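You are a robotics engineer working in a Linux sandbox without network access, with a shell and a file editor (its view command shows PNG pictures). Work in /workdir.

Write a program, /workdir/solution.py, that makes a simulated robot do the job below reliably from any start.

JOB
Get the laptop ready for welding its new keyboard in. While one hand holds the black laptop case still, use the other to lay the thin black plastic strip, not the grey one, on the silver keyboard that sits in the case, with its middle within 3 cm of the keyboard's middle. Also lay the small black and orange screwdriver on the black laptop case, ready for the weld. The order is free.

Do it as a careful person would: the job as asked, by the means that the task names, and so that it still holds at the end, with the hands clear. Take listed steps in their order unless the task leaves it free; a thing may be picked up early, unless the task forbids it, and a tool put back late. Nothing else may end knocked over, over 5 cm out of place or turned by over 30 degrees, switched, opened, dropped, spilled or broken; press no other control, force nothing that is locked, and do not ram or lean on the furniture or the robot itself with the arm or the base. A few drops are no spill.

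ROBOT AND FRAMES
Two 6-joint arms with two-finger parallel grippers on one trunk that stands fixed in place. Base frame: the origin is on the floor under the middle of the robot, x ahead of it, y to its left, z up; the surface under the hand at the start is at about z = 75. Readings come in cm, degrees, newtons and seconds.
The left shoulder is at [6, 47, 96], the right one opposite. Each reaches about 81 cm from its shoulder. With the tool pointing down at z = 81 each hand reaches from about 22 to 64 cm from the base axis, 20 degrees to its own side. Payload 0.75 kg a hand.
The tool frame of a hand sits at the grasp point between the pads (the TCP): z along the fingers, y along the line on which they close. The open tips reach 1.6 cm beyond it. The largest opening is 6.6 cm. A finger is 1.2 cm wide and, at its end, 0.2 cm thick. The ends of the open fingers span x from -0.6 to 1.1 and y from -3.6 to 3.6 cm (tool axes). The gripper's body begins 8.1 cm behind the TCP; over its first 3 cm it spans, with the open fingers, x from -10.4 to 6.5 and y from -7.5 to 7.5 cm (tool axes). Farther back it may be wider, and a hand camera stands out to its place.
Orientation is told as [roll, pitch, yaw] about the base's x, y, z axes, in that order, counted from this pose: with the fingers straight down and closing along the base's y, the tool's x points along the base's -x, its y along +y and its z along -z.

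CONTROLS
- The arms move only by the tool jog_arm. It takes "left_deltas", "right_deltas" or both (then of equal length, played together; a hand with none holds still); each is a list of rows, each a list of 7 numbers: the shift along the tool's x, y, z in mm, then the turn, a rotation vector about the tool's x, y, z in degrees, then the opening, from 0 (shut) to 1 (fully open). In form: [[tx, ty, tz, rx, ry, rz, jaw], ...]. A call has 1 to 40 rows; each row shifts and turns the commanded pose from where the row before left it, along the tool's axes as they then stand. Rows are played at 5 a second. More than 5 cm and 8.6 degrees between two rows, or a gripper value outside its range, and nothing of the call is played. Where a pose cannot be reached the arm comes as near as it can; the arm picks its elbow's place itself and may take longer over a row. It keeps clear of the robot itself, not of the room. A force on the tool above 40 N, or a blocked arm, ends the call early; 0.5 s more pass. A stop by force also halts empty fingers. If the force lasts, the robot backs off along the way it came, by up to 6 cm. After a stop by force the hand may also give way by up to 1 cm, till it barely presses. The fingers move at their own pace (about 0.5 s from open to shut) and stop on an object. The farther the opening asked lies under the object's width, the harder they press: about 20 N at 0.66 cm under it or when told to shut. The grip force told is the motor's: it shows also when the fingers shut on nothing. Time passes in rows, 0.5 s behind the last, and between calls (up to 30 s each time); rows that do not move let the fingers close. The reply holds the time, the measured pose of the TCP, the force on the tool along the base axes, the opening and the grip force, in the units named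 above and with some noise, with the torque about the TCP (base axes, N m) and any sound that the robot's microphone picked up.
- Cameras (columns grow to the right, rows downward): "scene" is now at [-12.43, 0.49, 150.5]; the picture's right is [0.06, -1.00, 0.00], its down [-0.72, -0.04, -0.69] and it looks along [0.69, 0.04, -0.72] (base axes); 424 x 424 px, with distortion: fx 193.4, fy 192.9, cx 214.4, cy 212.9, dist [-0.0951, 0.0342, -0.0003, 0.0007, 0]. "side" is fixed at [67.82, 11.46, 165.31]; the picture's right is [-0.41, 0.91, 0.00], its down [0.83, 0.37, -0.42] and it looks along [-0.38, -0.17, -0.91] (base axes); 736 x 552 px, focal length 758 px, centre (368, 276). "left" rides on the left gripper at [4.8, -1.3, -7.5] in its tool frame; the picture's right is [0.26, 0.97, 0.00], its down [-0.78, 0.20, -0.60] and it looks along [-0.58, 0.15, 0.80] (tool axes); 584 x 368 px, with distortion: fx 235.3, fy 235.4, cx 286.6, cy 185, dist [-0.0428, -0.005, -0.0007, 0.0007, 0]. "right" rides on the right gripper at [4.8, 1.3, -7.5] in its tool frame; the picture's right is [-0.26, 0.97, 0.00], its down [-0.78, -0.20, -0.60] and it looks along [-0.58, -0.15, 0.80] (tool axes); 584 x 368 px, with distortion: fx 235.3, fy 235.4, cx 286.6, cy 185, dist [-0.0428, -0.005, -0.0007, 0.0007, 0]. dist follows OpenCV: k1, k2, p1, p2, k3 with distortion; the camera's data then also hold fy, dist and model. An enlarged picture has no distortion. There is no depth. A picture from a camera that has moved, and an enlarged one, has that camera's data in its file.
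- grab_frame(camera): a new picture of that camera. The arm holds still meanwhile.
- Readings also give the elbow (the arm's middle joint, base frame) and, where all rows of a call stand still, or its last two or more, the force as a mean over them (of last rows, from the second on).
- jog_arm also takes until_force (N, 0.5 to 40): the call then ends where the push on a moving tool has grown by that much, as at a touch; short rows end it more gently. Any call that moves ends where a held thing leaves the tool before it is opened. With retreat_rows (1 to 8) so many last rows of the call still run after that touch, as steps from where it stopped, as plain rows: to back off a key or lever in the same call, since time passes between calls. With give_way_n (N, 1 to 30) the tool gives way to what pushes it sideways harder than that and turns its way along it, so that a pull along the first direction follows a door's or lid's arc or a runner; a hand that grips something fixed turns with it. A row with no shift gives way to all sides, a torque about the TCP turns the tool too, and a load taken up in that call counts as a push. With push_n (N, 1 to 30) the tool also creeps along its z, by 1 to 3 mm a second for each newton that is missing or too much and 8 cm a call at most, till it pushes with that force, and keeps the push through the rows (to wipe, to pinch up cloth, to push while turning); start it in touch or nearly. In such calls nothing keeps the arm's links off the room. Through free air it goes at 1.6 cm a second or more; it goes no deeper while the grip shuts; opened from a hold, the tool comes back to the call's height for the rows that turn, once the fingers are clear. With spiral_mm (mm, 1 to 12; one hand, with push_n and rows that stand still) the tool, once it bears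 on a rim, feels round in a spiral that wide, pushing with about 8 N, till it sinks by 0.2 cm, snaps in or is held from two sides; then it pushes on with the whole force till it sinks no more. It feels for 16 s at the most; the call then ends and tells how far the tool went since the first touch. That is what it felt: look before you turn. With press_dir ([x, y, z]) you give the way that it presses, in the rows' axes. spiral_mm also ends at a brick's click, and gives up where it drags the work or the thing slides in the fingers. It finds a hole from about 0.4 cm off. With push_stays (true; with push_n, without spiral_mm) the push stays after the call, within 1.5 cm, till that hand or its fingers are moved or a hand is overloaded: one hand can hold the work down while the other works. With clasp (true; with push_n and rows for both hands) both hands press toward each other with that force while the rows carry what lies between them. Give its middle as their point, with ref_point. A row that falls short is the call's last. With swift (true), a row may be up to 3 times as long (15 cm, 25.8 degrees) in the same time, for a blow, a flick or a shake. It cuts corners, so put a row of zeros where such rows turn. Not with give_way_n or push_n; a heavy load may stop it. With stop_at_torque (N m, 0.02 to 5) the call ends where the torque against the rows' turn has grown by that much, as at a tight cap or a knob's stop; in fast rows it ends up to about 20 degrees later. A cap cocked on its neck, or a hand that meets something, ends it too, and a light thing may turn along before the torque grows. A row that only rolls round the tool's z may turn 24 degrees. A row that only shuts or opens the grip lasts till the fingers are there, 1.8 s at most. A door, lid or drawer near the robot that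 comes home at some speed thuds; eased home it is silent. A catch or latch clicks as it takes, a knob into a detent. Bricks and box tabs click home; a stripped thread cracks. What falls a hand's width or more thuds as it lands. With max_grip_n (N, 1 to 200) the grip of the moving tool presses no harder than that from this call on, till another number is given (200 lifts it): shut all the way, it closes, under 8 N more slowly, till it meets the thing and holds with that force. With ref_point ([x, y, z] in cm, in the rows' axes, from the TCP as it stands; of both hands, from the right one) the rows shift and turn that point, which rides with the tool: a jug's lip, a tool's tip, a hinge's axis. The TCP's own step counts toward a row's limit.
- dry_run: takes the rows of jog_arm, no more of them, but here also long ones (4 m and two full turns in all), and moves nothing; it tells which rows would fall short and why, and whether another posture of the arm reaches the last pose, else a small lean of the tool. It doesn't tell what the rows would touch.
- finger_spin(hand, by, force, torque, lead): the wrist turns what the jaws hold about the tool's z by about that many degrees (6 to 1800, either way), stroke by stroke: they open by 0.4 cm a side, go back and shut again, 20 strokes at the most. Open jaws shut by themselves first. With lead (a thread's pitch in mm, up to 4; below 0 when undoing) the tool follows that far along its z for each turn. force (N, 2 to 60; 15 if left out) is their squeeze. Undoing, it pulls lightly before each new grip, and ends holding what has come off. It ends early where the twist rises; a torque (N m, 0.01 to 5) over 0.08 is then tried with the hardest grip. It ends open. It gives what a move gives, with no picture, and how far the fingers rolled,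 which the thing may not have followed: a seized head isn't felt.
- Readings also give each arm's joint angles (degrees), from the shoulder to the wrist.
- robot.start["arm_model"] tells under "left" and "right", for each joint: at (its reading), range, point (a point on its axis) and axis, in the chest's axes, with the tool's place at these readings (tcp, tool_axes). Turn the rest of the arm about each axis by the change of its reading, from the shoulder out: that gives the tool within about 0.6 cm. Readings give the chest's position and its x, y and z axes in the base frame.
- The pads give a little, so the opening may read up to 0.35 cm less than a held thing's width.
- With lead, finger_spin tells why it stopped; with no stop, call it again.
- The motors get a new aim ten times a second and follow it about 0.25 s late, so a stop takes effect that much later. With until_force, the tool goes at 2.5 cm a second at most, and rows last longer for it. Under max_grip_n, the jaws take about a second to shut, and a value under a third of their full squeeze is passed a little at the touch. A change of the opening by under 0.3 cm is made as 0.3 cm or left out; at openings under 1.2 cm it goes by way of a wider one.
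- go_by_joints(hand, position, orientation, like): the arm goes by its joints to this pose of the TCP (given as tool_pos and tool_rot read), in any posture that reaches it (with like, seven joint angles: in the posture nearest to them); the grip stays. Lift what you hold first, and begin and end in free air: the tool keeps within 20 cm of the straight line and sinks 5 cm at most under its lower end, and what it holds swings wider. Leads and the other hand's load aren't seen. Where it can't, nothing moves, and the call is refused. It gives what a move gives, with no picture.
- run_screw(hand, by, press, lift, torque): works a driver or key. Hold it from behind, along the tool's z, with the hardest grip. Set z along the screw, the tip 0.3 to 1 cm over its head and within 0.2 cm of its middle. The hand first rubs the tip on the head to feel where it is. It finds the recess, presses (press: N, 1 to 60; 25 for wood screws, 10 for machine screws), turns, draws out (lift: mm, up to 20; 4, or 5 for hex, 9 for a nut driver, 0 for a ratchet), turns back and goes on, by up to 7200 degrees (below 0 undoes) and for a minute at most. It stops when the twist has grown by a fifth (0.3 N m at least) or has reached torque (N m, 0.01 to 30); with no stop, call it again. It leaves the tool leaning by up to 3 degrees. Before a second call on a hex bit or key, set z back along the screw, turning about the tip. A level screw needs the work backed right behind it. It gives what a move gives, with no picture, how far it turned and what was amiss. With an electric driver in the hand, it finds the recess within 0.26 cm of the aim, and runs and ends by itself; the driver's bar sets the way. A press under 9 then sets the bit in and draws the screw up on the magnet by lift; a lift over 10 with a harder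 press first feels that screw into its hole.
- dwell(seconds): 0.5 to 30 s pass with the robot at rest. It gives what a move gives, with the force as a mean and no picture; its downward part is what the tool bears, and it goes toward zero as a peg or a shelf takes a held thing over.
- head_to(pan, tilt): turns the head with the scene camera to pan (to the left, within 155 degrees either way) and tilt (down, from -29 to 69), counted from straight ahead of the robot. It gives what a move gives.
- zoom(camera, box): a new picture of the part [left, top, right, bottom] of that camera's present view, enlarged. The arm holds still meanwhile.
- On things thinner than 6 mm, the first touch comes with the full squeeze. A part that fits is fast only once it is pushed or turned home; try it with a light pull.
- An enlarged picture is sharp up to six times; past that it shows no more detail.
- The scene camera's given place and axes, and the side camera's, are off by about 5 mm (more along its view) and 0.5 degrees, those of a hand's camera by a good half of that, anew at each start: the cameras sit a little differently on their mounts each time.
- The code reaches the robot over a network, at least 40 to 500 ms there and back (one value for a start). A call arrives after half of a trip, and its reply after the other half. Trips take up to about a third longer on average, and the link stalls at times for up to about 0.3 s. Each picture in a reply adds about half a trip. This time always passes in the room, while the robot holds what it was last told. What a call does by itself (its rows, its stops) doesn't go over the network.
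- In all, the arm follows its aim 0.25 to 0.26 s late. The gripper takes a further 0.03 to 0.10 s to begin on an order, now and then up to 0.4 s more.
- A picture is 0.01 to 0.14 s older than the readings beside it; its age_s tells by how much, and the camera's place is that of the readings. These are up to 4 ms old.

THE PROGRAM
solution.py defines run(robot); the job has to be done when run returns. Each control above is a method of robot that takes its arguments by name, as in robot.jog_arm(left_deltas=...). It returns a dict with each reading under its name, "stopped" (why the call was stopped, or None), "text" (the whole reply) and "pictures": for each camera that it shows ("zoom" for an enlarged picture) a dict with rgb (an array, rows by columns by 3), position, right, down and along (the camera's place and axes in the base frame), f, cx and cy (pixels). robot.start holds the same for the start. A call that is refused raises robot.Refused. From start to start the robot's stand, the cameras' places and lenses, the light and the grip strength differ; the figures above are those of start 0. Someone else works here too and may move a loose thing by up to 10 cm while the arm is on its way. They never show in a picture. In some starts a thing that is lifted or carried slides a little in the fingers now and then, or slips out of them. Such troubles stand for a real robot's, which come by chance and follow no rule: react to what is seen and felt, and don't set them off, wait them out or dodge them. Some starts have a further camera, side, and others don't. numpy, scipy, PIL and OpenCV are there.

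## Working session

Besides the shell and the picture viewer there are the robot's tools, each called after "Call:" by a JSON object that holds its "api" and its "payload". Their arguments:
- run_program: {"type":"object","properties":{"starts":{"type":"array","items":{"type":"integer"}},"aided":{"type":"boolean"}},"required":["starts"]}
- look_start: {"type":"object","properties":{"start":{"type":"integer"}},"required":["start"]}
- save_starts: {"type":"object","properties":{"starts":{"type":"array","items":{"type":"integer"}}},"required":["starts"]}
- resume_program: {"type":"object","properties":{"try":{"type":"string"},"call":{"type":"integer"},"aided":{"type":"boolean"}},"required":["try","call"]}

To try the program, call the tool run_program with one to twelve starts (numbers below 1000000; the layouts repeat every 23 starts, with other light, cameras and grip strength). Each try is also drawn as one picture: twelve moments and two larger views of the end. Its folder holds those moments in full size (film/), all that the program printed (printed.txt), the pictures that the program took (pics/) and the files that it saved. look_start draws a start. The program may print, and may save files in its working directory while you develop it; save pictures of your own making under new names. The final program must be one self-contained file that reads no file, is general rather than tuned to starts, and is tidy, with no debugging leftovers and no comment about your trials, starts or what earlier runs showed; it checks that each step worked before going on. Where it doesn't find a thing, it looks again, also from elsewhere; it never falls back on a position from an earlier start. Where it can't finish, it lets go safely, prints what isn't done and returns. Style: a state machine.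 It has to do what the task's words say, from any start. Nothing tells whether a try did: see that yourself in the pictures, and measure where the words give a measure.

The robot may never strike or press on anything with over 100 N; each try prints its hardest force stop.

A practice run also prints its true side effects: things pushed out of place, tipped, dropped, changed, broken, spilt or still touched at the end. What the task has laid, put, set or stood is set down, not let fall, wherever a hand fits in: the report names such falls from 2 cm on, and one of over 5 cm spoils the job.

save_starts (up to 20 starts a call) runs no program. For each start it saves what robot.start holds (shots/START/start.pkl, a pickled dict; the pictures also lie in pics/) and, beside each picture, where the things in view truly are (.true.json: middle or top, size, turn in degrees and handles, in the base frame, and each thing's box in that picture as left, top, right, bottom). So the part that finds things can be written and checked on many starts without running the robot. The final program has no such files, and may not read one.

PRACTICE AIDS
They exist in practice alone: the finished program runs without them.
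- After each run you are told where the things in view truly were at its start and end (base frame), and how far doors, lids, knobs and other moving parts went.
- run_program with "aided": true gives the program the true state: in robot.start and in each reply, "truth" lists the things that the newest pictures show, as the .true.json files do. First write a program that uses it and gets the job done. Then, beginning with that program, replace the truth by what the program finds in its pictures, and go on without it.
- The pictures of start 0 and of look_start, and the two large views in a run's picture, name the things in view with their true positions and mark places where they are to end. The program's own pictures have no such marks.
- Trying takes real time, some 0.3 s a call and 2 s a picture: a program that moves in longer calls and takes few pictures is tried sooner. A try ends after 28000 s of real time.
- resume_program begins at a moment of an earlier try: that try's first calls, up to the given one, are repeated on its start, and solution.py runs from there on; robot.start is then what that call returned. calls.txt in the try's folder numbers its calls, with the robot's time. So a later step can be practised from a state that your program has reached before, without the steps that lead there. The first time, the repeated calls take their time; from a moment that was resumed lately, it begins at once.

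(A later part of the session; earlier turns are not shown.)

Call:
{"api": "run_program", "payload": {"starts": [136,137,138,139,124,125]}}

```text
start 136: the program ran to its end; ended at 209 s after 105 calls; force stops 0; side effects: none; picture: runs/028_start136/film.png
truly, at the start (base frame, cm): black plastic strip middle [47.2, 6.9, 75.7], turned -106.0 degrees; laptop top case middle [32.1, 4.0, 75.6], turned -90.0 degrees; new laptop keyboard middle [35.2, 4.3, 75.6], turned -90.0 degrees; small screwdriver middle [56.1, -9.5, 76.7], turned 84.0 degrees; keyboard flat lead end middle [37.0, -8.5, 78.3], turned to -0.0 degrees (shut -25.0, open 150.0); keyboard flat lead middle [31.7, -10.3, 77.8], turned to -0.1 degrees (shut -25.0, open 150.0); green soldering iron middle [31.1, 30.0, 76.3], turned -72.0 degrees; steel bracket middle [43.5, 29.2, 75.1], turned -90.0 degrees; first parts box lid middle [53.0, 21.1, 75.9], turned to -0.0 degrees (shut 0.0, open 186.0); second parts box lid middle [53.0, 16.6, 75.9], turned to -0.0 degrees (shut 0.0, open 186.0); silicone repair mat middle [40.7, 3.3, 75.4], turned -90.0 degrees; pliers middle [29.9, -22.2, 75.8], turned -178.0 degrees; grey plastic strip middle [53.2, 5.9, 75.6], turned -97.0 degrees; steel pry tool middle [45.4, 0.6, 75.4], turned -92.0 degrees; soldering iron stand middle [58.0, 31.1, 79.7], turned -117.0 degrees; tweezers arm middle [52.0, -4.6, 76.1], turned to -0.0 degrees (shut 0.0, open 3.0)
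truly, at the end (base frame, cm): black plastic strip middle [34.8, 4.2, 75.9], turned -91.0 degrees; laptop top case middle [32.6, 4.1, 75.6], turned -91.0 degrees; new laptop keyboard middle [35.7, 4.4, 75.6], turned -91.0 degrees; small screwdriver middle [25.1, 8.9, 76.5], turned 95.0 degrees; green soldering iron middle [31.1, 30.0, 76.3], turned -72.0 degrees; pliers middle [29.9, -22.2, 75.8], turned -178.0 degrees; steel bracket middle [43.5, 29.2, 75.1], turned -90.0 degrees; old laptop keyboard middle [46.0, -33.1, 75.3], turned 2.0 degrees; tip thermometer middle [41.0, -48.0, 76.6], turned -90.0 degrees; keyboard flat lead middle [32.1, -10.2, 77.5], turned to -4.9 degrees (shut -25.0, open 150.0); small wooden brush middle [51.0, -33.0, 75.9], turned -165.0 degrees; big flat screwdriver middle [26.7, -61.4, 76.2], turned -90.0 degrees; keyboard flat lead end middle [37.3, -8.5, 77.6], turned to -1.2 degrees (shut -25.0, open 150.0); first parts box lid middle [53.1, 21.2, 75.9], turned to -0.0 degrees (shut 0.0, open 186.0); sponge middle [55.0, -46.0, 76.6]; second parts box lid middle [53.1, 16.7, 75.9], turned to -0.0 degrees (shut 0.0, open 186.0)
truly, parts that move: keyboard flat lead end turns from -25 (shut) to 150 (open) degrees: -0 at the start, -1.2 to -0 on the way, -1.2 at the end; keyboard flat lead turns from -25 (shut) to 150 (open) degrees: -0.1 at the start, -4.9 to -0.1 on the way, -4.9 at the end; first parts box lid turns from 0 (shut) to 186 (open) degrees: -0 at the start, -0 to -0 on the way, -0 at the end; second parts box lid turns from 0 (shut) to 186 (open) degrees: -0 at the start, -0 to -0 on the way, -0 at the end; tweezers arm turns from 0 (shut) to 3 (open) degrees: -0 at the start, -0 to -0 on the way, -0 at the end; thermometer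 switch turns from -12 (shut) to 12 (open) degrees: -12 at the start, -12 to -12 on the way, -12 at the end; third parts box lid turns from 0 (shut) to 186 (open) degrees: 185.8 at the start, 185.8 to 185.8 on the way, 185.8 at the end
The left hand goes for the black strip.
CARRY: DEV drop at 0.35
The left hand goes for the black strip.
The right hand goes for the screwdriver.
CARRY: DEV drop at 0.35
The right hand goes for the screwdriver.
Done: the strip lies on the keyboard and the screwdriver on the case.

start 137: the program ran to its end; ended at 275 s after 125 calls; force stops 0; side effects: none; picture: runs/028_start137/film.png
truly, at the start (base frame, cm): black plastic strip middle [47.2, 6.8, 75.7], turned -106.0 degrees; laptop top case middle [32.1, 4.0, 75.6], turned -90.0 degrees; new laptop keyboard middle [35.2, 4.3, 75.6], turned -90.0 degrees; small screwdriver middle [56.1, -9.5, 76.7], turned 84.0 degrees; keyboard flat lead end middle [37.0, -8.6, 78.3], turned to -0.0 degrees (shut -25.0, open 150.0); keyboard flat lead middle [31.7, -10.4, 77.8], turned to -0.1 degrees (shut -25.0, open 150.0); pliers middle [29.9, -22.2, 75.8], turned -178.0 degrees; steel pry tool middle [45.4, 0.6, 75.4], turned -92.0 degrees; silicone repair mat middle [40.7, 3.3, 75.4], turned -90.0 degrees; tweezers arm middle [52.0, -4.6, 76.1], turned to -0.0 degrees (shut 0.0, open 3.0); steel tweezers middle [52.0, -5.1, 75.6], turned -94.0 degrees; green soldering iron middle [31.1, 30.0, 76.3], turned -72.0 degrees; second parts box lid middle [53.0, 16.6, 75.9], turned to -0.0 degrees (shut 0.0, open 186.0); steel bracket middle [43.5, 29.2, 75.1], turned -90.0 degrees; grey plastic strip middle [53.2, 5.8, 75.6], turned -97.0 degrees; first parts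 box lid middle [53.0, 21.1, 75.9], turned to -0.0 degrees (shut 0.0, open 186.0)
truly, at the end (base frame, cm): black plastic strip middle [35.3, 4.8, 75.9], turned -89.0 degrees; laptop top case middle [32.2, 4.2, 75.6], turned -90.0 degrees; new laptop keyboard middle [35.3, 4.5, 75.6], turned -90.0 degrees; small screwdriver middle [24.6, 9.4, 76.4], turned 92.0 degrees; green soldering iron middle [31.1, 30.0, 76.3], turned -72.0 degrees; pliers middle [29.9, -22.2, 75.8], turned -178.0 degrees; thermometer switch middle [36.2, -50.3, 78.1], turned to -12.0 degrees (shut -12.0, open 12.0); steel bracket middle [43.5, 29.2, 75.1], turned -90.0 degrees; old laptop keyboard middle [46.0, -33.1, 75.3], turned 2.0 degrees; tip thermometer middle [41.0, -48.0, 76.6], turned -90.0 degrees; keyboard flat lead middle [32.1, -10.2, 77.5], turned to -6.0 degrees (shut -25.0, open 150.0); small wooden brush middle [51.0, -33.0, 75.9], turned -165.0 degrees; big flat screwdriver middle [26.7, -61.4, 76.2], turned -90.0 degrees; keyboard flat lead end middle [37.4, -8.4, 77.4], turned to -1.5 degrees (shut -25.0, open 150.0); first parts box lid middle [53.1, 21.2, 75.9], turned to -0.0 degrees (shut 0.0, open 186.0); sponge middle [55.0, -46.0, 76.6]
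truly, parts that move: keyboard flat lead end turns from -25 (shut) to 150 (open) degrees: -0 at the start, -1.5 to -0 on the way, -1.5 at the end; keyboard flat lead turns from -25 (shut) to 150 (open) degrees: -0.1 at the start, -6 to -0.1 on the way, -6 at the end; tweezers arm turns from 0 (shut) to 3 (open) degrees: -0 at the start, -0 to -0 on the way, -0 at the end; second parts box lid turns from 0 (shut) to 186 (open) degrees: -0 at the start, -0 to -0 on the way, -0 at the end; first parts box lid turns from 0 (shut) to 186 (open) degrees: -0 at the start, -0 to -0 on the way, -0 at the end; thermometer switch turns from -12 (shut) to 12 (open) degrees: -12 at the start, -12 to -12 on the way, -12 at the end; third parts box lid turns from 0 (shut) to 186 (open) degrees: 185.8 at the start, 185.8 to 185.8 on the way, 185.8 at the end
The left hand goes for the black strip.
CARRY: DEV drop at 1.54
The left hand goes for the black strip.
The right hand goes for the screwdriver.
CARRY: DEV drop at 1.54
The left hand goes for the screwdriver.
SET_DOWN: jog_arm was stopped: stopped in row 1 (left hand): the held thing left the tool; the commanded pose is now the measured one
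The left hand goes for the screwdriver.
Done: the strip lies on the keyboard and the screwdriver on the case.

start 138: the program ran to its end; ended at 277 s after 136 calls; force stops 0; side effects: none; picture: runs/028_start138/film.png
truly, at the start (base frame, cm): black plastic strip middle [52.2, 6.8, 75.7], turned -106.0 degrees; laptop top case middle [37.1, 4.0, 75.6], turned -90.0 degrees; new laptop keyboard middle [40.2, 4.3, 75.6], turned -90.0 degrees; small screwdriver middle [61.1, -9.5, 76.7], turned 84.0 degrees; keyboard flat lead middle [36.7, -10.4, 77.8], turned to -0.1 degrees (shut -25.0, open 150.0); keyboard flat lead end middle [42.0, -8.6, 78.3], turned to -0.0 degrees (shut -25.0, open 150.0); pliers middle [34.9, -22.2, 75.8], turned -178.0 degrees; green soldering iron middle [36.1, 30.0, 76.3], turned -72.0 degrees; old laptop keyboard middle [51.0, -33.1, 75.3], turned 2.0 degrees; small wooden brush middle [56.0, -33.0, 75.9], turned -165.0 degrees; steel pry tool middle [50.4, 0.6, 75.4], turned -92.0 degrees; silicone repair mat middle [45.7, 3.3, 75.4], turned -90.0 degrees; tweezers arm middle [57.0, -4.6, 76.1], turned to -0.0 degrees (shut 0.0, open 3.0); steel tweezers middle [57.0, -5.1, 75.6], turned -94.0 degrees; steel bracket middle [48.5, 29.2, 75.1], turned -90.0 degrees; second parts box lid middle [58.0, 16.6, 75.9], turned to -0.0 degrees (shut 0.0, open 186.0)
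truly, at the end (base frame, cm): black plastic strip middle [40.4, 4.8, 75.9], turned -88.0 degrees; laptop top case middle [37.2, 4.3, 75.6], turned -90.0 degrees; new laptop keyboard middle [40.4, 4.6, 75.6], turned -90.0 degrees; small screwdriver middle [30.0, 8.7, 76.5], turned 91.0 degrees; green soldering iron middle [36.1, 30.0, 76.3], turned -72.0 degrees; pliers middle [34.9, -22.2, 75.8], turned -178.0 degrees; tip thermometer middle [46.0, -48.0, 76.6], turned -90.0 degrees; steel bracket middle [48.5, 29.2, 75.1], turned -90.0 degrees; old laptop keyboard middle [51.0, -33.1, 75.3], turned 2.0 degrees; keyboard flat lead middle [37.1, -10.1, 77.5], turned to -6.4 degrees (shut -25.0, open 150.0); big flat screwdriver middle [31.7, -61.4, 76.2], turned -90.0 degrees; small wooden brush middle [56.0, -33.0, 75.9], turned -165.0 degrees; keyboard flat lead end middle [42.4, -8.3, 77.4], turned to -1.6 degrees (shut -25.0, open 150.0); first parts box lid middle [58.2, 21.3, 75.9], turned to -0.0 degrees (shut 0.0, open 186.0); sponge middle [60.0, -46.0, 76.6]; second parts box lid middle [58.2, 16.8, 75.9], turned to -0.0 degrees (shut 0.0, open 186.0)
truly, parts that move: keyboard flat lead turns from -25 (shut) to 150 (open) degrees: -0.1 at the start, -6.4 to -0.1 on the way, -6.4 at the end; keyboard flat lead end turns from -25 (shut) to 150 (open) degrees: -0 at the start, -1.6 to -0 on the way, -1.6 at the end; tweezers arm turns from 0 (shut) to 3 (open) degrees: -0 at the start, -0 to -0 on the way, -0 at the end; second parts box lid turns from 0 (shut) to 186 (open) degrees: -0 at the start, -0 to -0 on the way, -0 at the end; thermometer switch turns from -12 (shut) to 12 (open) degrees: -12 at the start, -12 to -12 on the way, -12 at the end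; first parts box lid turns from 0 (shut) to 186 (open) degrees: -0 at the start, -0 to -0 on the way, -0 at the end; third parts box lid turns from 0 (shut) to 186 (open) degrees: 185.6 at the start, 185.6 to 185.8 on the way, 185.8 at the end
The left hand goes for the black strip.
CARRY: DEV drop at 1.34
The left hand goes for the black strip.
SET_DOWN: jog_arm was stopped: stopped in row 3 (left hand): the held thing left the tool; the commanded pose is now the measured one
The left hand goes for the black strip.
The right hand goes for the screwdriver.
CARRY: jog_arm was stopped: stopped in row 10 (right hand): the held thing left the tool; the commanded pose is now the measured one
The right hand goes for the screwdriver.
The fingers missed the screwdriver and try another point.
Done: the strip lies on the keyboard and the screwdriver on the case.

start 139: the program ran to its end; ended at 214 s after 108 calls; force stops 0; side effects: none; picture: runs/028_start139/film.png
truly, at the start (base frame, cm): black plastic strip middle [47.2, 11.9, 75.7], turned -106.0 degrees; laptop top case middle [32.1, 9.0, 75.6], turned -90.0 degrees; new laptop keyboard middle [35.2, 9.3, 75.6], turned -90.0 degrees; small screwdriver middle [56.1, -4.5, 76.7], turned 84.0 degrees; keyboard flat lead end middle [37.0, -3.5, 78.3], turned to -0.0 degrees (shut -25.0, open 150.0); keyboard flat lead middle [31.7, -5.3, 77.8], turned to -0.1 degrees (shut -25.0, open 150.0); pliers middle [29.9, -17.2, 75.8], turned -178.0 degrees; green soldering iron middle [31.1, 35.0, 76.3], turned -72.0 degrees; steel bracket middle [43.5, 34.2, 75.1], turned -90.0 degrees; first parts box lid middle [53.0, 26.1, 75.9], turned to -0.0 degrees (shut 0.0, open 186.0); second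 parts box lid middle [53.0, 21.6, 75.9], turned to -0.0 degrees (shut 0.0, open 186.0); silicone repair mat middle [40.7, 8.3, 75.4], turned -90.0 degrees; steel pry tool middle [45.4, 5.6, 75.4], turned -92.0 degrees; grey plastic strip middle [53.2, 10.9, 75.6], turned -97.0 degrees; tweezers arm middle [52.0, 0.4, 76.1], turned to -0.0 degrees (shut 0.0, open 3.0); steel tweezers middle [52.0, -0.1, 75.6], turned -94.0 degrees
truly, at the end (base frame, cm): black plastic strip middle [34.9, 10.4, 75.9], turned -90.0 degrees; laptop top case middle [32.3, 9.2, 75.6], turned -90.0 degrees; new laptop keyboard middle [35.4, 9.5, 75.6], turned -90.0 degrees; small screwdriver middle [24.7, 14.8, 76.4], turned 94.0 degrees; green soldering iron middle [31.1, 35.0, 76.3], turned -72.0 degrees; thermometer switch middle [36.2, -45.3, 78.1], turned to -12.0 degrees (shut -12.0, open 12.0); tip thermometer middle [41.0, -43.0, 76.6], turned -90.0 degrees; steel bracket middle [43.5, 34.2, 75.1], turned -90.0 degrees; pliers middle [29.9, -17.2, 75.8], turned -178.0 degrees; big flat screwdriver middle [26.7, -56.4, 76.2], turned -90.0 degrees; old laptop keyboard middle [46.0, -28.1, 75.3], turned 2.0 degrees; small wooden brush middle [51.0, -28.0, 75.9], turned -165.0 degrees; first parts box lid middle [53.1, 26.2, 75.9], turned to -0.0 degrees (shut 0.0, open 186.0); second parts box lid middle [53.1, 21.7, 75.9], turned to -0.0 degrees (shut 0.0, open 186.0); keyboard flat lead middle [32.2, -5.2, 77.5], turned to -5.1 degrees (shut -25.0, open 150.0); sponge middle [55.0, -41.0, 76.6]
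truly, parts that move: keyboard flat lead end turns from -25 (shut) to 150 (open) degrees: -0 at the start, -1.3 to -0 on the way, -1.3 at the end; keyboard flat lead turns from -25 (shut) to 150 (open) degrees: -0.1 at the start, -5.1 to -0.1 on the way, -5.1 at the end; first parts box lid turns from 0 (shut) to 186 (open) degrees: -0 at the start, -0 to -0 on the way, -0 at the end; second parts box lid turns from 0 (shut) to 186 (open) degrees: -0 at the start, -0 to -0 on the way, -0 at the end; tweezers arm turns from 0 (shut) to 3 (open) degrees: -0 at the start, -0 to -0 on the way, -0 at the end; thermometer switch turns from -12 (shut) to 12 (open) degrees: -12 at the start, -12 to -12 on the way, -12 at the end; third parts box lid turns from 0 (shut) to 186 (open) degrees: 185.8 at the start, 185.8 to 185.8 on the way, 185.8 at the end
The left hand goes for the black strip.
CARRY: DEV drop at 0.90
The left hand goes for the black strip.
The right hand goes for the screwdriver.
CARRY: DEV drop at 0.90
The left hand goes for the screwdriver.
Done: the strip lies on the keyboard and the screwdriver on the case.

start 124: the program ran to its end; ended at 248 s after 127 calls; force stops 0; side effects: none; picture: runs/028_start124/film.png
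truly, at the start (base frame, cm): black plastic strip middle [52.2, 6.8, 75.7], turned -106.0 degrees; laptop top case middle [37.1, 4.0, 75.6], turned -90.0 degrees; new laptop keyboard middle [40.2, 4.3, 75.6], turned -90.0 degrees; small screwdriver middle [61.1, -9.5, 76.7], turned 84.0 degrees; keyboard flat lead middle [36.7, -10.4, 77.8], turned to -0.1 degrees (shut -25.0, open 150.0); keyboard flat lead end middle [42.0, -8.6, 78.3], turned to -0.0 degrees (shut -25.0, open 150.0); pliers middle [34.9, -22.2, 75.8], turned -178.0 degrees; steel pry tool middle [50.4, 0.6, 75.4], turned -92.0 degrees; silicone repair mat middle [45.7, 3.3, 75.4], turned -90.0 degrees; tweezers arm middle [57.0, -4.6, 76.1], turned to -0.0 degrees (shut 0.0, open 3.0); steel tweezers middle [57.0, -5.1, 75.6], turned -94.0 degrees; green soldering iron middle [36.1, 30.0, 76.3], turned -72.0 degrees; old laptop keyboard middle [51.0, -33.1, 75.3], turned 2.0 degrees; grey plastic strip middle [58.2, 5.8, 75.6], turned -97.0 degrees; steel bracket middle [48.5, 29.2, 75.1], turned -90.0 degrees; small wooden brush middle [56.0, -33.0, 75.9], turned -165.0 degrees
truly, at the end (base frame, cm): black plastic strip middle [40.5, 3.9, 75.9], turned -90.0 degrees; laptop top case middle [37.2, 4.2, 75.6], turned -90.0 degrees; new laptop keyboard middle [40.3, 4.5, 75.6], turned -90.0 degrees; small screwdriver middle [30.2, 7.7, 76.5], turned 92.0 degrees; green soldering iron middle [36.1, 30.0, 76.3], turned -72.0 degrees; pliers middle [34.9, -22.2, 75.8], turned -178.0 degrees; thermometer switch middle [41.2, -50.3, 78.1], turned to -12.0 degrees (shut -12.0, open 12.0); steel bracket middle [48.5, 29.2, 75.1], turned -90.0 degrees; tip thermometer middle [46.0, -48.0, 76.6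], turned -90.0 degrees; old laptop keyboard middle [51.0, -33.1, 75.3], turned 2.0 degrees; keyboard flat lead middle [37.1, -10.2, 77.5], turned to -5.3 degrees (shut -25.0, open 150.0); big flat screwdriver middle [31.7, -61.4, 76.2], turned -90.0 degrees; small wooden brush middle [56.0, -33.0, 75.9], turned -165.0 degrees; keyboard flat lead end middle [42.3, -8.4, 77.5], turned to -1.3 degrees (shut -25.0, open 150.0); first parts box lid middle [58.1, 21.2, 75.9], turned to -0.0 degrees (shut 0.0, open 186.0); sponge middle [60.0, -46.0, 76.6]
truly, parts that move: keyboard flat lead turns from -25 (shut) to 150 (open) degrees: -0.1 at the start, -5.3 to -0.1 on the way, -5.3 at the end; keyboard flat lead end turns from -25 (shut) to 150 (open) degrees: -0 at the start, -1.3 to -0 on the way, -1.3 at the end; tweezers arm turns from 0 (shut) to 3 (open) degrees: -0 at the start, -0 to -0 on the way, -0 at the end; thermometer switch turns from -12 (shut) to 12 (open) degrees: -12 at the start, -12 to -12 on the way, -12 at the end; first parts box lid turns from 0 (shut) to 186 (open) degrees: -0 at the start, -0 to -0 on the way, -0 at the end; second parts box lid turns from 0 (shut) to 186 (open) degrees: -0 at the start, -0 to -0 on the way, -0 at the end; third parts box lid turns from 0 (shut) to 186 (open) degrees: 185.6 at the start, 185.6 to 185.8 on the way, 185.8 at the end
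The left hand goes for the black strip.
CARRY: DEV drop at 1.42
The left hand goes for the black strip.
The right hand goes for the screwdriver.
CARRY: DEV drop at 1.42
The left hand goes for the screwdriver.
CARRY: jog_arm was stopped: stopped in row 5 (left hand): the held thing left the tool; the commanded pose is now the measured one
The left hand goes for the screwdriver.
Done: the strip lies on the keyboard and the screwdriver on the case.

start 125: the program ran to its end; ended at 242 s after 100 calls; force stops 0; side effects: none; picture: runs/028_start125/film.png
truly, at the start (base frame, cm): black plastic strip middle [47.2, 11.8, 75.7], turned -106.0 degrees; laptop top case middle [32.1, 9.0, 75.6], turned -90.0 degrees; new laptop keyboard middle [35.2, 9.3, 75.6], turned -90.0 degrees; small screwdriver middle [56.1, -4.5, 76.7], turned 84.0 degrees; keyboard flat lead end middle [37.0, -3.6, 78.3], turned to -0.0 degrees (shut -25.0, open 150.0); keyboard flat lead middle [31.7, -5.4, 77.8], turned to -0.1 degrees (shut -25.0, open 150.0); pliers middle [29.9, -17.2, 75.8], turned -178.0 degrees; green soldering iron middle [31.1, 35.0, 76.3], turned -72.0 degrees; steel pry tool middle [45.4, 5.6, 75.4], turned -92.0 degrees; steel bracket middle [43.5, 34.2, 75.1], turned -90.0 degrees; tweezers arm middle [52.0, 0.4, 76.1], turned to -0.0 degrees (shut 0.0, open 3.0); silicone repair mat middle [40.7, 8.3, 75.4], turned -90.0 degrees; steel tweezers middle [52.0, -0.1, 75.6], turned -94.0 degrees; first parts box lid middle [53.0, 26.1, 75.9], turned to -0.0 degrees (shut 0.0, open 186.0); second parts box lid middle [53.0, 21.6, 75.9], turned to -0.0 degrees (shut 0.0, open 186.0); old laptop keyboard middle [46.0, -28.1, 75.3], turned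 2.0 degrees
truly, at the end (base frame, cm): black plastic strip middle [35.1, 10.9, 75.9], turned -90.0 degrees; laptop top case middle [32.2, 9.2, 75.6], turned -90.0 degrees; new laptop keyboard middle [35.3, 9.5, 75.6], turned -90.0 degrees; small screwdriver middle [25.2, 12.9, 76.5], turned 87.0 degrees; green soldering iron middle [31.1, 35.0, 76.3], turned -72.0 degrees; thermometer switch middle [36.2, -45.3, 78.1], turned to -12.0 degrees (shut -12.0, open 12.0); tip thermometer middle [41.0, -43.0, 76.6], turned -90.0 degrees; steel bracket middle [43.5, 34.2, 75.1], turned -90.0 degrees; pliers middle [29.9, -17.2, 75.8], turned -178.0 degrees; big flat screwdriver middle [26.7, -56.4, 76.2], turned -90.0 degrees; old laptop keyboard middle [46.0, -28.1, 75.3], turned 2.0 degrees; small wooden brush middle [51.0, -28.0, 75.9], turned -165.0 degrees; first parts box lid middle [53.1, 26.2, 75.9], turned to -0.0 degrees (shut 0.0, open 186.0); second parts box lid middle [53.1, 21.7, 75.9], turned to -0.0 degrees (shut 0.0, open 186.0); keyboard flat lead middle [32.0, -5.2, 77.5], turned to -5.1 degrees (shut -25.0, open 150.0); sponge middle [55.0, -41.0, 76.6]
truly, parts that move: keyboard flat lead end turns from -25 (shut) to 150 (open) degrees: -0 at the start, -1.3 to -0 on the way, -1.3 at the end; keyboard flat lead turns from -25 (shut) to 150 (open) degrees: -0.1 at the start, -5.1 to -0.1 on the way, -5.1 at the end; tweezers arm turns from 0 (shut) to 3 (open) degrees: -0 at the start, -0 to -0 on the way, -0 at the end; first parts box lid turns from 0 (shut) to 186 (open) degrees: -0 at the start, -0 to -0 on the way, -0 at the end; second parts box lid turns from 0 (shut) to 186 (open) degrees: -0 at the start, -0 to -0 on the way, -0 at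 the end; thermometer switch turns from -12 (shut) to 12 (open) degrees: -12 at the start, -12 to -12 on the way, -12 at the end; third parts box lid turns from 0 (shut) to 186 (open) degrees: 185.8 at the start, 185.8 to 185.8 on the way, 185.8 at the end
The left hand goes for the black strip.
CARRY: jog_arm was stopped: stopped in row 4 (left hand): the held thing left the tool; the commanded pose is now the measured one
The left hand goes for the black strip.
The right hand goes for the screwdriver.
CARRY: DEV drop at 0.66
The left hand goes for the screwdriver.
Done: the strip lies on the keyboard and the screwdriver on the case.
```

```bash
cd /workdir && cat build.sh && ./build.sh final && wc -l solution.py && sed -n 1,520p solution.py
```

```text
#!/bin/bash
cd /workdir
cat src/1_head.py src/2_vision.py src/3_arm.py src/4_job.py > final.py
if [ "$1" = final ]; then cp final.py solution.py; else cat final.py src/9_dev.py $2 > solution.py; fi
python -c "import solution"
992 solution.py
"""Get the laptop ready for welding its keyboard in.

One hand holds the case down while the other lays the black strip on the middle of the
keyboard; then the screwdriver is laid on the case's palm rest.  The scene camera finds the
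things and checks the results; the hand cameras guide each grip.

Lengths are in cm and angles in degrees, in the base frame unless a comment says otherwise.
"""
from copy import copy
from dataclasses import dataclass, replace
from enum import Enum, auto
from itertools import product
from typing import Callable

import cv2
import numpy as np
from scipy.optimize import least_squares
from scipy.spatial.distance import cdist
from scipy.spatial.transform import Rotation

UP = np.array([0.0, 0.0, 1.0])
TOOL_DOWN = np.diag([-1.0, 1.0, -1.0])
TABLE_Z = 75.0
WORK_Z = TABLE_Z + 0.7              # the mat's ridges, the keyboard and the inside of the case
HANDLE_Z = TABLE_Z + 2.0            # the screwdriver's handle where it lies
WORK_AREA = np.array([45.0, 0.0, WORK_Z])
ANY_YAW = np.arange(-90, 90, 4)

KEYBOARD_SIZE = (31.0, 13.0)
KEYBOARD_COVERED = 0.8              # by the case, on the side away from the palm rest
MAT_REACH = 25.0                    # how far the mat extends from the keyboard's middle
STRIP_SIZE = (9.7, 1.8)
HANDLE_SIZE = (7.6, 2.5)            # from the orange collar to the orange cap
TIP_LENGTH = 1.6                    # from the TCP to the fingertips
TIP_WIDTH = 1.1
FULL_OPENING = 6.6
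ABOVE_FINGERS = [120, 0, 464, 150]  # the part of a hand camera's picture that the open fingers leave free
PLATFORM_CORNER = (18.3, 83.8)      # x and z of the robot's own platform
# Points that fill the box round a gripper's body, from the TCP in the tool's axes.
HAND_BODY = np.mgrid[-10.4:6.5:7j, -7.5:7.5:7j, -20.0:-8.1:5j].reshape(3, -1).T


class Setback(Exception):
    """A step did not work out; the hands withdraw and the job goes on from a new look."""


# ---------------------------------------------------------------- geometry

def heading(yaw):
    return np.array([np.cos(np.radians(yaw)), np.sin(np.radians(yaw)), 0.0])


def turn_by(rotation_vector):
    return Rotation.from_rotvec(rotation_vector, degrees=True).as_matrix()


def turn_of(matrix):
    return Rotation.from_matrix(matrix).as_rotvec(degrees=True)


def angle_between(axes, other_axes):
    return float(np.linalg.norm(turn_of(axes @ other_axes.T)))


def tool_axes(roll=0.0, pitch=0.0, yaw=0.0):
    return Rotation.from_euler("xyz", [roll, pitch, yaw], degrees=True).as_matrix() @ TOOL_DOWN


def level_distance(a, b):
    return float(np.linalg.norm((a - b)[:2]))


def hand_body(tip, axes):
    return tip + (HAND_BODY - [0, 0, TIP_LENGTH]) @ axes.T


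@dataclass
class Spot:
    """Where a thing lies: its middle, the heading of its length and how well it was matched."""
    centre: np.ndarray
    yaw: float
    score: float = 0.0

    def point(self, along, across):
        return self.centre + along * heading(self.yaw) + across * heading(self.yaw + 90)

    def shifted(self, shift):
        return replace(self, centre=self.centre + shift)

    def local(self, point):
        offset = point - self.centre
        return np.array([offset @ heading(self.yaw), offset @ heading(self.yaw + 90)])


# ---------------------------------------------------------------- vision

class View:
    """A picture, freed of distortion, with its camera."""

    def __init__(self, picture):
        self.place = np.array(picture["position"], float)
        axes = np.column_stack([picture["right"], picture["down"], picture["along"]])
        self.axes = Rotation.from_matrix(axes).as_matrix()
        self.lens = np.array([[picture["f"], 0, picture["cx"]],
                              [0, picture.get("fy", picture["f"]), picture["cy"]], [0, 0, 1.0]])
        self.rgb = np.ascontiguousarray(picture["rgb"])
        if np.any(picture.get("dist", 0)):
            self.rgb = cv2.undistort(self.rgb, self.lens, np.array(picture["dist"], float))

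    def pixel(self, point):
        image = self.lens @ self.axes.T @ (point - self.place)
        return image[:2] / image[2]

    def rays(self, pixels):
        rays = np.column_stack([pixels, np.ones(len(pixels))]) @ np.linalg.inv(self.lens).T @ self.axes.T
        return rays / np.linalg.norm(rays, axis=1, keepdims=True)

    def turn_about(self, turn, pivot):
        self.place = pivot + turn @ (self.place - pivot)
        self.axes = turn @ self.axes

    def showing(self, rgb):
        view = copy(self)
        view.rgb = rgb
        return view

    def painted(self, spot, length, width, shade):
        """This view with a level rectangle painted over."""
        corners = [self.pixel(spot.point(along * length / 2, across * width / 2))
                   for along, across in ((-1, -1), (1, -1), (1, 1), (-1, 1))]
        return self.showing(cv2.fillConvexPoly(self.rgb.copy(), np.rint(corners).astype(np.int32), (shade,) * 3))

    def dark_changes(self, backdrop):
        """Black on white: what is dark here and unlike an earlier view, shifts of a pixel aside."""
        now, before = (cv2.GaussianBlur(np.log(view.rgb.max(axis=2).astype(np.float32) + 12), (0, 0), 0.6)
                       for view in (self, backdrop))
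        now -= np.median(now - before)
        change = np.maximum(cv2.erode(before, None) - now, now - cv2.dilate(before, None))
        darkness = np.clip((np.percentile(now, 85) - now - 0.25) / 0.3, 0, 1)
        evidence = darkness * np.tanh(np.maximum(change, 0) / 0.08)
        return self.showing(np.dstack([267 * np.exp(-evidence) - 12] * 3))


class Patch:
    """A square piece of a plane, cut from a view and seen head-on; its columns run along."""

    def __init__(self, view, origin, along, across, half, step):
        self.step, self.half = step, int(round(half / step))
        corner = origin - self.half * step * (along + across)
        to_picture = view.lens @ view.axes.T @ np.column_stack([along * step, across * step, corner - view.place])
        rgb = cv2.warpPerspective(view.rgb, to_picture, (2 * self.half + 1,) * 2, borderValue=(128,) * 3,
                                  flags=cv2.INTER_LINEAR | cv2.WARP_INVERSE_MAP)
        self.red, self.green, self.blue = cv2.split(np.log(rgb.astype(np.float32) + 12))
        self.light = np.maximum(np.maximum(self.red, self.green), self.blue)
        self.white = np.minimum(np.minimum(self.red, self.green), self.blue)

    def shifted(self, layer, along, across):
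        shift = np.array([[1, 0, along / self.step], [0, 1, across / self.step]])
        return cv2.warpAffine(layer, shift, layer.shape, borderMode=cv2.BORDER_REPLICATE,
                              flags=cv2.INTER_LINEAR | cv2.WARP_INVERSE_MAP)

    def mean(self, layer, along, across, length, width):
        """For each pixel, the layer's mean over a box that lies at this offset from the pixel."""
        box = tuple(2 * int(size / self.step / 2) + 1 for size in (length, width))
        return self.shifted(cv2.blur(layer, box), along, across)

    def steps(self, along, across, length=0.0, width=0.0):
        """How much the colour changes between a box at this offset and one at the opposite offset."""
        return np.maximum(*(np.abs(self.mean(layer, along, across, length, width)
                                   - self.mean(layer, -along, -across, length, width))
                            for layer in (self.red, self.blue)))

    def peak(self, scores, reach):
        """The highest score within reach of the middle, and its offset along and across."""
        offsets = (np.arange(len(scores)) - self.half) * self.step
        scores = np.where(np.hypot(*np.meshgrid(offsets, offsets)) <= reach, scores, -np.inf)
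        row, column = np.unravel_index(np.argmax(scores), scores.shape)
        return float(scores[row, column]), offsets[column], offsets[row]


def match(view, pattern, size, centre, reach, yaws, step):
    """The best place for a level pattern of about this size within reach of a point."""
    spots = []
    for yaw in yaws:
        patch = Patch(view, centre, heading(yaw), heading(yaw + 90), reach + size / 2, step)
        score, along, across = patch.peak(pattern(patch), reach)
        spots.append(Spot(Spot(centre, yaw).point(along, across), float(yaw), score))
    return max(spots, key=lambda spot: spot.score)


def search(view, pattern, size, centre, reach, yaws, step):
    """A coarse match, then a fine one round it."""
    rough = match(view, pattern, size, centre, reach, yaws, step)
    fine_yaws = rough.yaw + (yaws[1] - yaws[0]) * np.linspace(-1, 1, 9)
    return match(view, pattern, size, rough.centre, 4 * step, fine_yaws, step / 2)


def keyboard_pattern(patch):
    """A silver rectangle in a black frame, with the palm rest on the pattern's left."""
    length, width = KEYBOARD_SIZE[0], KEYBOARD_SIZE[1] - KEYBOARD_COVERED
    middle = KEYBOARD_COVERED / 2
    rim = 0
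    for side in (-1, 1):
        rim += patch.mean(patch.white, 0, middle + side * (width / 2 - 0.6), length, 1.2)
        rim -= patch.mean(patch.light, 0, middle + side * (width / 2 + 0.6), length, 1.2)
        rim += patch.mean(patch.white, side * (length / 2 - 0.6), middle, 1.2, width)
        rim -= patch.mean(patch.light, side * (length / 2 + 0.6), middle, 1.2, width)
    palm_rest = patch.mean(2 * patch.light - patch.white, 0, middle + width / 2 + 3.5, length, 6.0)
    return 0.8 * rim / 4 + 0.2 * (patch.mean(patch.white, 0, middle, length, width) - palm_rest)


def black_strip_pattern(patch):
    """A strip that is evenly darker than its surroundings, at its sides and at both ends."""
    length, width = STRIP_SIZE
    thirds = (-length / 3, 0, length / 3)
    inside = np.max([patch.mean(patch.light, at, 0, length / 3 - 0.5, width - 0.6) for at in thirds], axis=0)
    around = [patch.mean(patch.light, at, side * (width / 2 + 0.35), length / 3, 0.3)
              for at in thirds for side in (-1, 1)]
    around += [patch.mean(patch.light, side * (length / 2 + 0.5), 0, 0.5, width) for side in (-1, 1)]
    contrast = np.minimum(np.array(around) - inside, 0.8)
    too_light = np.maximum(inside - np.percentile(patch.light[::4, ::4], 85) + 0.8, 0)
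    return 0.6 * contrast.min(axis=0) + 0.4 * contrast.mean(axis=0) - 2 * too_light


def dark_bar_pattern(patch):
    """A bar of the strip's size that is dark in whole or in part, and goes on to neither side nor end."""
    length, width = STRIP_SIZE
    sides = [patch.mean(patch.light, 0, side * (width / 2 + 0.8), length, 0.8) for side in (-1, 1)]
    ends = [patch.mean(patch.light, side * (length / 2 + 1.2), 0, 1.4, width) for side in (-1, 1)]
    return np.min(sides + ends, axis=0) - patch.mean(patch.light, 0, 0, length, width)


def strip_outline_pattern(patch):
    """The outline of a smooth, colourless strip; from close by, glare may make it any shade."""
    length, width = STRIP_SIZE
    side_edges = np.tanh(patch.steps(0, 0.1, length=1.2) / 0.1)
    end_edges = np.tanh(patch.steps(0.12, 0, width=0.8) / 0.1)
    sides = [patch.mean(side_edges, 0, side * width / 2, length - 1.2, 0.1) for side in (-1, 1)]
    ends = [patch.mean(end_edges, side * length / 2, 0, 0.4, width - 0.8) for side in (-1, 1)]
    flaws = np.max([patch.steps(0, 0.1), patch.steps(0.15, 0), np.maximum(patch.blue - patch.red - 0.3, 0)], axis=0)
    inside = patch.mean(np.tanh(flaws / 0.3) + 0.3 * side_edges, 0, 0, length - 1.0, width - 0.6)
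    return 0.35 * np.minimum(*sides) + 0.175 * sum(sides) + 0.15 * sum(ends) - inside


def handle_pattern(patch):
    """A black handle with an orange ring at either end."""
    length, width = HANDLE_SIZE
    orange = np.clip(patch.red - patch.green - 0.25, 0, 0.6) / 0.6
    rings = [patch.mean(orange, side * length / 2, 0, 1.2, 1.6) for side in (-1, 1)]
    beyond = sum(patch.mean(orange, side * (length / 2 + 1.8), 0, 1.2, width) for side in (-1, 1))
    darkness = np.percentile(patch.light[::4, ::4], 85) - patch.mean(patch.white, 0, 0, length - 2.0, width - 0.6)
    return (np.sqrt(np.maximum(rings[0] * rings[1], 0)) - beyond) * np.clip(darkness, 0, 1.5)


def case_shift(reference, view, keyboard, reach=4.0, step=0.1):
    """How the case appears in a view against a reference view: (shift, scale, how well the two agree)."""
    def edge_directions(source, half, scale):
        along, across = scale * heading(keyboard.yaw), scale * heading(keyboard.yaw + 90)
        patch, fields = Patch(source, keyboard.centre, along, across, half, step), []
        for layer in (patch.red, patch.blue):
            slopes = np.array(np.gradient(cv2.GaussianBlur(layer, (0, 0), 2.0)))
            fields += list(slopes / np.sqrt((slopes ** 2).sum(axis=0) + 0.03 ** 2))
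        beyond_case = round((KEYBOARD_SIZE[0] - KEYBOARD_SIZE[1]) / 2 / step)
        return np.dstack(fields).astype(np.float32)[beyond_case:]

    half_case = KEYBOARD_SIZE[0] / 2 + 2.5
    case, fits = edge_directions(reference, half_case, 1.0), []
    for scale in np.linspace(0.9, 1.1, 11):
        surroundings = edge_directions(view, half_case + reach, scale)
        _, score, _, place = cv2.minMaxLoc(cv2.matchTemplate(surroundings, case, cv2.TM_CCORR_NORMED))
        fits.append((score, scale, *(step * np.array(place) - reach)))
    score, scale, along, across = max(fits)
    return scale * (keyboard.point(along, across) - keyboard.centre), scale, score


def orientation_error(view, keyboard, spread):
    """The turn that makes the straight edges in view run level, along or across the keyboard.

    The joints' readings miss a hand's true orientation by several degrees; the edges of the
    keyboard, the case and the mat round it show by how much.  Spread is how large the turn is
    expected to be; what the edges leave open is taken as no turn.
    """
    shades = (255 * (view.rgb[..., 2] / 255) ** 0.6).astype(np.uint8)
    segments = cv2.createLineSegmentDetector(cv2.LSD_REFINE_STD).detect(shades)[0]
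    if segments is None:
        return np.eye(3)
    segments = segments.reshape(-1, 4)
    starts, ends = view.rays(segments[:, :2]), view.rays(segments[:, 2:])
    middles, spans = starts + ends, starts - ends
    lengths = np.linalg.norm(segments[:, :2] - segments[:, 2:], axis=1)
    on_table = view.place + middles * (WORK_Z - view.place[2]) / np.minimum(middles[:, 2:], -0.01)
    usable = (lengths > 15) & (np.abs(keyboard.local(on_table)).max(axis=0) < MAT_REACH)
    middles, spans, lengths = middles[usable], spans[usable], lengths[usable]
    grid = np.array([heading(keyboard.yaw), heading(keyboard.yaw + 90)])

    def misses(rotation_vector):
        """In pixels, how far each edge's ends lie off the nearer direction of the grid."""
        normals = np.cross(middles[None], (grid @ turn_by(rotation_vector))[:, None])
        normals /= np.linalg.norm(normals, axis=2, keepdims=True)
        along, across = (normals * spans).sum(axis=2) * view.lens[0, 0] / 2
        return np.where(np.abs(along) < np.abs(across), along, across)

    def support(rotation_vector):
        fitting = np.exp(-0.5 * (misses(rotation_vector) / (0.4 + 0.008 * lengths)) ** 2)
        return lengths @ fitting * (1 - 0.01 * rotation_vector @ rotation_vector / spread ** 2)

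    steps = spread * np.linspace(-2, 2, 13)
    best = max(np.stack(np.meshgrid(steps, steps, steps), axis=-1).reshape(-1, 3), key=support)
    for scale in (0.6, 0.4, 0.3):
        best = least_squares(lambda vector: np.r_[np.tanh(misses(vector) / scale), vector / spread], best).x
    return turn_by(best)


def fingertip_offset(view, tcp, axes, opening):
    """How far from their nominal place the fingertips appear, along the tool's x and y.

    Each tip shows as a dark wedge: a straight inner edge and a front edge that slopes back.
    Where the tips do not stand out, no offset is assumed.
    """
    patch = Patch(view, tcp + TIP_LENGTH * axes[:, 2], axes[:, 0], axes[:, 1], opening / 2 + 3.0, 0.025)

    def step_up(along, across, out_along, out_across, length, width):
        outside = patch.mean(patch.light, along + out_along, across + out_across, length, width)
        inside = patch.mean(patch.light, along - out_along, across - out_across, length, width)
        return np.tanh(outside - inside)

    fits = []
    for gap in opening * np.linspace(0.91, 1.09, 7):
        scores = 0
        for side in (-1, 1):
            scores += step_up(0, side * gap / 2, 0, -side * 0.06, TIP_WIDTH - 0.2, 0.08) / 4
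            for out in (0.3, 0.6, 0.9, 1.2):
                scores += step_up(TIP_WIDTH / 2 - 0.42 * out, side * (gap / 2 + out), 0.12, 0, 0.12, 0.2) / 16
        fits.append(patch.peak(scores, 1.3))
    score, along, across = max(fits)
    return np.array([along, across, 0.0]) if score > 0.35 else np.zeros(3)


# ---------------------------------------------------------------- the robot

class Link:
    """The robot's controls, with the newest readings kept at hand."""

    def __init__(self, robot):
        self.robot = robot
        self.readings = robot.start

    def act(self, control, **arguments):
        try:
            self.readings = getattr(self.robot, control)(**arguments)
        except self.robot.Refused as refusal:
            raise Setback(f"{control} was refused: {refusal}")
        if self.readings["stopped"]:
            raise Setback(f"{control} was stopped: {self.readings['stopped']}")

    def look(self, camera, box=None):
        """The camera's whole view, or this box of it enlarged."""
        if box:
            return View(self.robot.zoom(camera=camera, box=box)["pictures"]["zoom"])
        return View(self.robot.grab_frame(camera=camera)["pictures"][camera])


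class Kinematics:
    """One arm's chain of six joints, from the model that the robot gives."""

    def __init__(self, start, side):
        model = start["arm_model"][side]
        chest_axes, chest = np.array(start["chest axes"]).T, np.array(start["chest position"])
        self.real = [index for index, axis in enumerate(model["axis"]) if np.any(axis)]
        self.home = np.array(model["at"])[self.real]
        self.ranges = np.array(model["range"])[self.real]
        self.points = np.array(model["point"])[self.real] @ chest_axes.T + chest
        axes = np.array(model["axis"])[self.real] @ chest_axes.T
        self.axes = axes / np.linalg.norm(axes, axis=1, keepdims=True)
        self.tcp = chest_axes @ model["tcp"] + chest
        self.tool = Rotation.from_matrix(chest_axes @ np.array(model["tool_axes"]).T).as_matrix()
        self.shoulder, elbow, wrist = self.points[[1, 2, 4]]
        self.span = np.linalg.norm(elbow - self.shoulder) + np.linalg.norm(wrist - elbow)
        self.hand_length = np.linalg.norm(self.tcp - wrist)

    def forward(self, joints):
        """The TCP, the tool's axes and the Jacobian."""
        turn, shift, points, axes = np.eye(3), np.zeros(3), [], []
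        for point, axis, angle in zip(self.points, self.axes, joints - self.home):
            points.append(turn @ point + shift)
            axes.append(turn @ axis)
            turn = turn @ cv2.Rodrigues(axis * np.radians(angle))[0]
            shift = points[-1] - turn @ point
        tcp, axes = turn @ self.tcp + shift, np.array(axes)
        return tcp, turn @ self.tool, np.vstack([np.radians(np.cross(axes, tcp - np.array(points)).T), axes.T])

    def inverse(self, tcp, axes, joints):
        """The joint angles for a pose, close to the given ones; None where there are none."""
        for _ in range(30):
            at, at_axes, jacobian = self.forward(joints)
            miss = np.r_[tcp - at, turn_of(axes @ at_axes.T)]
            if np.abs(miss).max() < 0.002:
                in_range = np.all((joints > self.ranges[:, 0] + 2) & (joints < self.ranges[:, 1] - 2))
                return joints if in_range else None
            change = np.linalg.solve(jacobian.T @ jacobian + 1e-5 * np.eye(6), jacobian.T @ miss)
            joints = joints + change * min(1.0, 15 / np.abs(change).max())
        return None

    def line(self, joints, tcp, axes, step):
        """The joint angles along a straight line to a pose; None where it cannot be followed."""
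        first, first_axes, _ = self.forward(joints)
        turn = turn_of(axes @ first_axes.T)
        count = int(max(np.linalg.norm(tcp - first) / step, np.linalg.norm(turn) / 6)) + 1
        path = [joints]
        for part in np.linspace(0, 1, count + 1)[1:]:
            joints = self.inverse(first + part * (tcp - first), turn_by(part * turn) @ first_axes, joints)
            if joints is None or np.abs(joints - path[-1]).max() > 35:
                return None
            path.append(joints)
        return path

    def stretch(self, tcp, axes):
        """How much of the arm's span a pose takes."""
        return np.linalg.norm(tcp - self.hand_length * axes[:, 2] - self.shoulder) / self.span


class Arm:
    """One arm, steered by the point between its fingertips and by the tool's true axes."""

    # How far a joint's command has to come back before friction lets the joint follow.
    SLACK = np.array([0.25, 2.3, 1.2, 0.5, 0.6, 0.4])
    MAX_STRETCH = 0.955

    def __init__(self, link, side):
        self.link, self.side = link, side
        self.outward = 1 if side == "left" else -1
        self.kinematics = Kinematics(link.readings, side)
        self.jaw = 1.0
        self.directions = np.zeros(6)       # the way each joint last went
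        self.correction = np.eye(3)         # from the tool's axes as read to the true ones
        self.camera_shift = np.zeros(3)     # of the camera on its mount, in the tool's axes

    def reading(self, name):
        return np.array(self.link.readings[f"{self.side}_{name}"])

    @property
    def joints(self):
        return self.reading("joint angles")[self.kinematics.real]

    @property
    def axes(self):
        return self.correction @ tool_axes(*self.reading("tool_rot"))

    @property
    def tip(self):
        return self.reading("tool_pos") + TIP_LENGTH * self.axes[:, 2]

    @property
    def opening(self):
        return float(self.reading("grip_width"))

    @property
    def pressing(self):
        return bool(self.link.readings.get(f"{self.side}_still pressing with"))

    def as_read(self, tip, axes):
        return tip - TIP_LENGTH * axes[:, 2], self.correction.T @ axes

    def can_follow(self, route):
        """Whether the arm gets to these poses (tip, axes) in turn, clear of the platform and not stretched out."""
        if any(np.all(hand_body(*pose)[:, ::2] < PLATFORM_CORNER, axis=1).any() for pose in route):
            return False
        poses = [self.as_read(*pose) for pose in route]
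        if max(self.kinematics.stretch(*pose) for pose in poses) > self.MAX_STRETCH:
            return False
        path = [self.joints]
        for pose in poses:
            path = path and self.kinematics.line(path[-1], *pose, step=4.0)
        return bool(path)

    def play(self, rows, **options):
        for first in range(0, len(rows), 40):
            self.link.act("jog_arm", **{f"{self.side}_deltas": rows[first:first + 40]}, **options)

    def still_rows(self, count):
        return [[0.0] * 6 + [self.jaw]] * count

    def rows_between(self, joints, next_joints):
        tcp, axes, _ = self.kinematics.forward(joints)
        next_tcp, next_axes, _ = self.kinematics.forward(next_joints)
        shift, turn = next_tcp - tcp, turn_of(axes.T @ next_axes)
        count = int(max(np.linalg.norm(shift) / 4.5, np.linalg.norm(turn) / 8)) + 1
        return [[*(10 * (axes @ turn_by(turn * row / count)).T @ shift / count).tolist(),
                 *(turn / count).tolist(), self.jaw] for row in range(count)]

    def follow(self, path):
        """Play a path of joint angles, taking up the slack of each joint that turns back."""
        commands, turned_at = [path[0] + self.directions * self.SLACK / 2], path[0]
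        for joints in path[1:]:
            moved = np.abs(joints - turned_at) > 0.15
            self.directions = np.where(moved, np.sign(joints - turned_at), self.directions)
            turned_at = np.where(moved, joints, turned_at)
            commands.append(joints + self.directions * self.SLACK / 2)
        self.play([row for pair in zip(commands, commands[1:]) for row in self.rows_between(*pair)])

    def move(self, tip, axes, step=2.5):
        """Go in a straight line, by step cm a row."""
        path = self.kinematics.line(self.joints, *self.as_read(tip, axes), step)
        if path is None:
            raise Setback(f"the {self.side} arm does not reach its aim")
        self.follow(path)

    def nudge(self, shift, axes):
        """Shift the fingertips a little and turn them about the vertical, by the smooth-running wrist alone."""
        wrist = self.kinematics.forward(self.joints)[2][:, 3:]
        tip_motion = wrist[:3] + np.cross(np.radians(wrist[3:].T), TIP_LENGTH * self.axes[:, 2]).T
        change = np.linalg.lstsq(np.vstack([tip_motion[:2], wrist[5]]),
                                 np.r_[shift[:2], turn_of(axes @ self.axes.T)[2]], rcond=1e-3)[0]
        self.follow([self.joints, self.joints + np.r_[0, 0, 0, np.clip(change, -6, 6)]])

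    def settle(self, tip, axes, within=0.5, step=2.5):
        """Move, and correct until the readings are within so many cm of the aim."""
        for _ in range(5):
            if np.linalg.norm(tip - self.tip) < within and angle_between(axes, self.axes) < 1 + 2 * within:
                return
```

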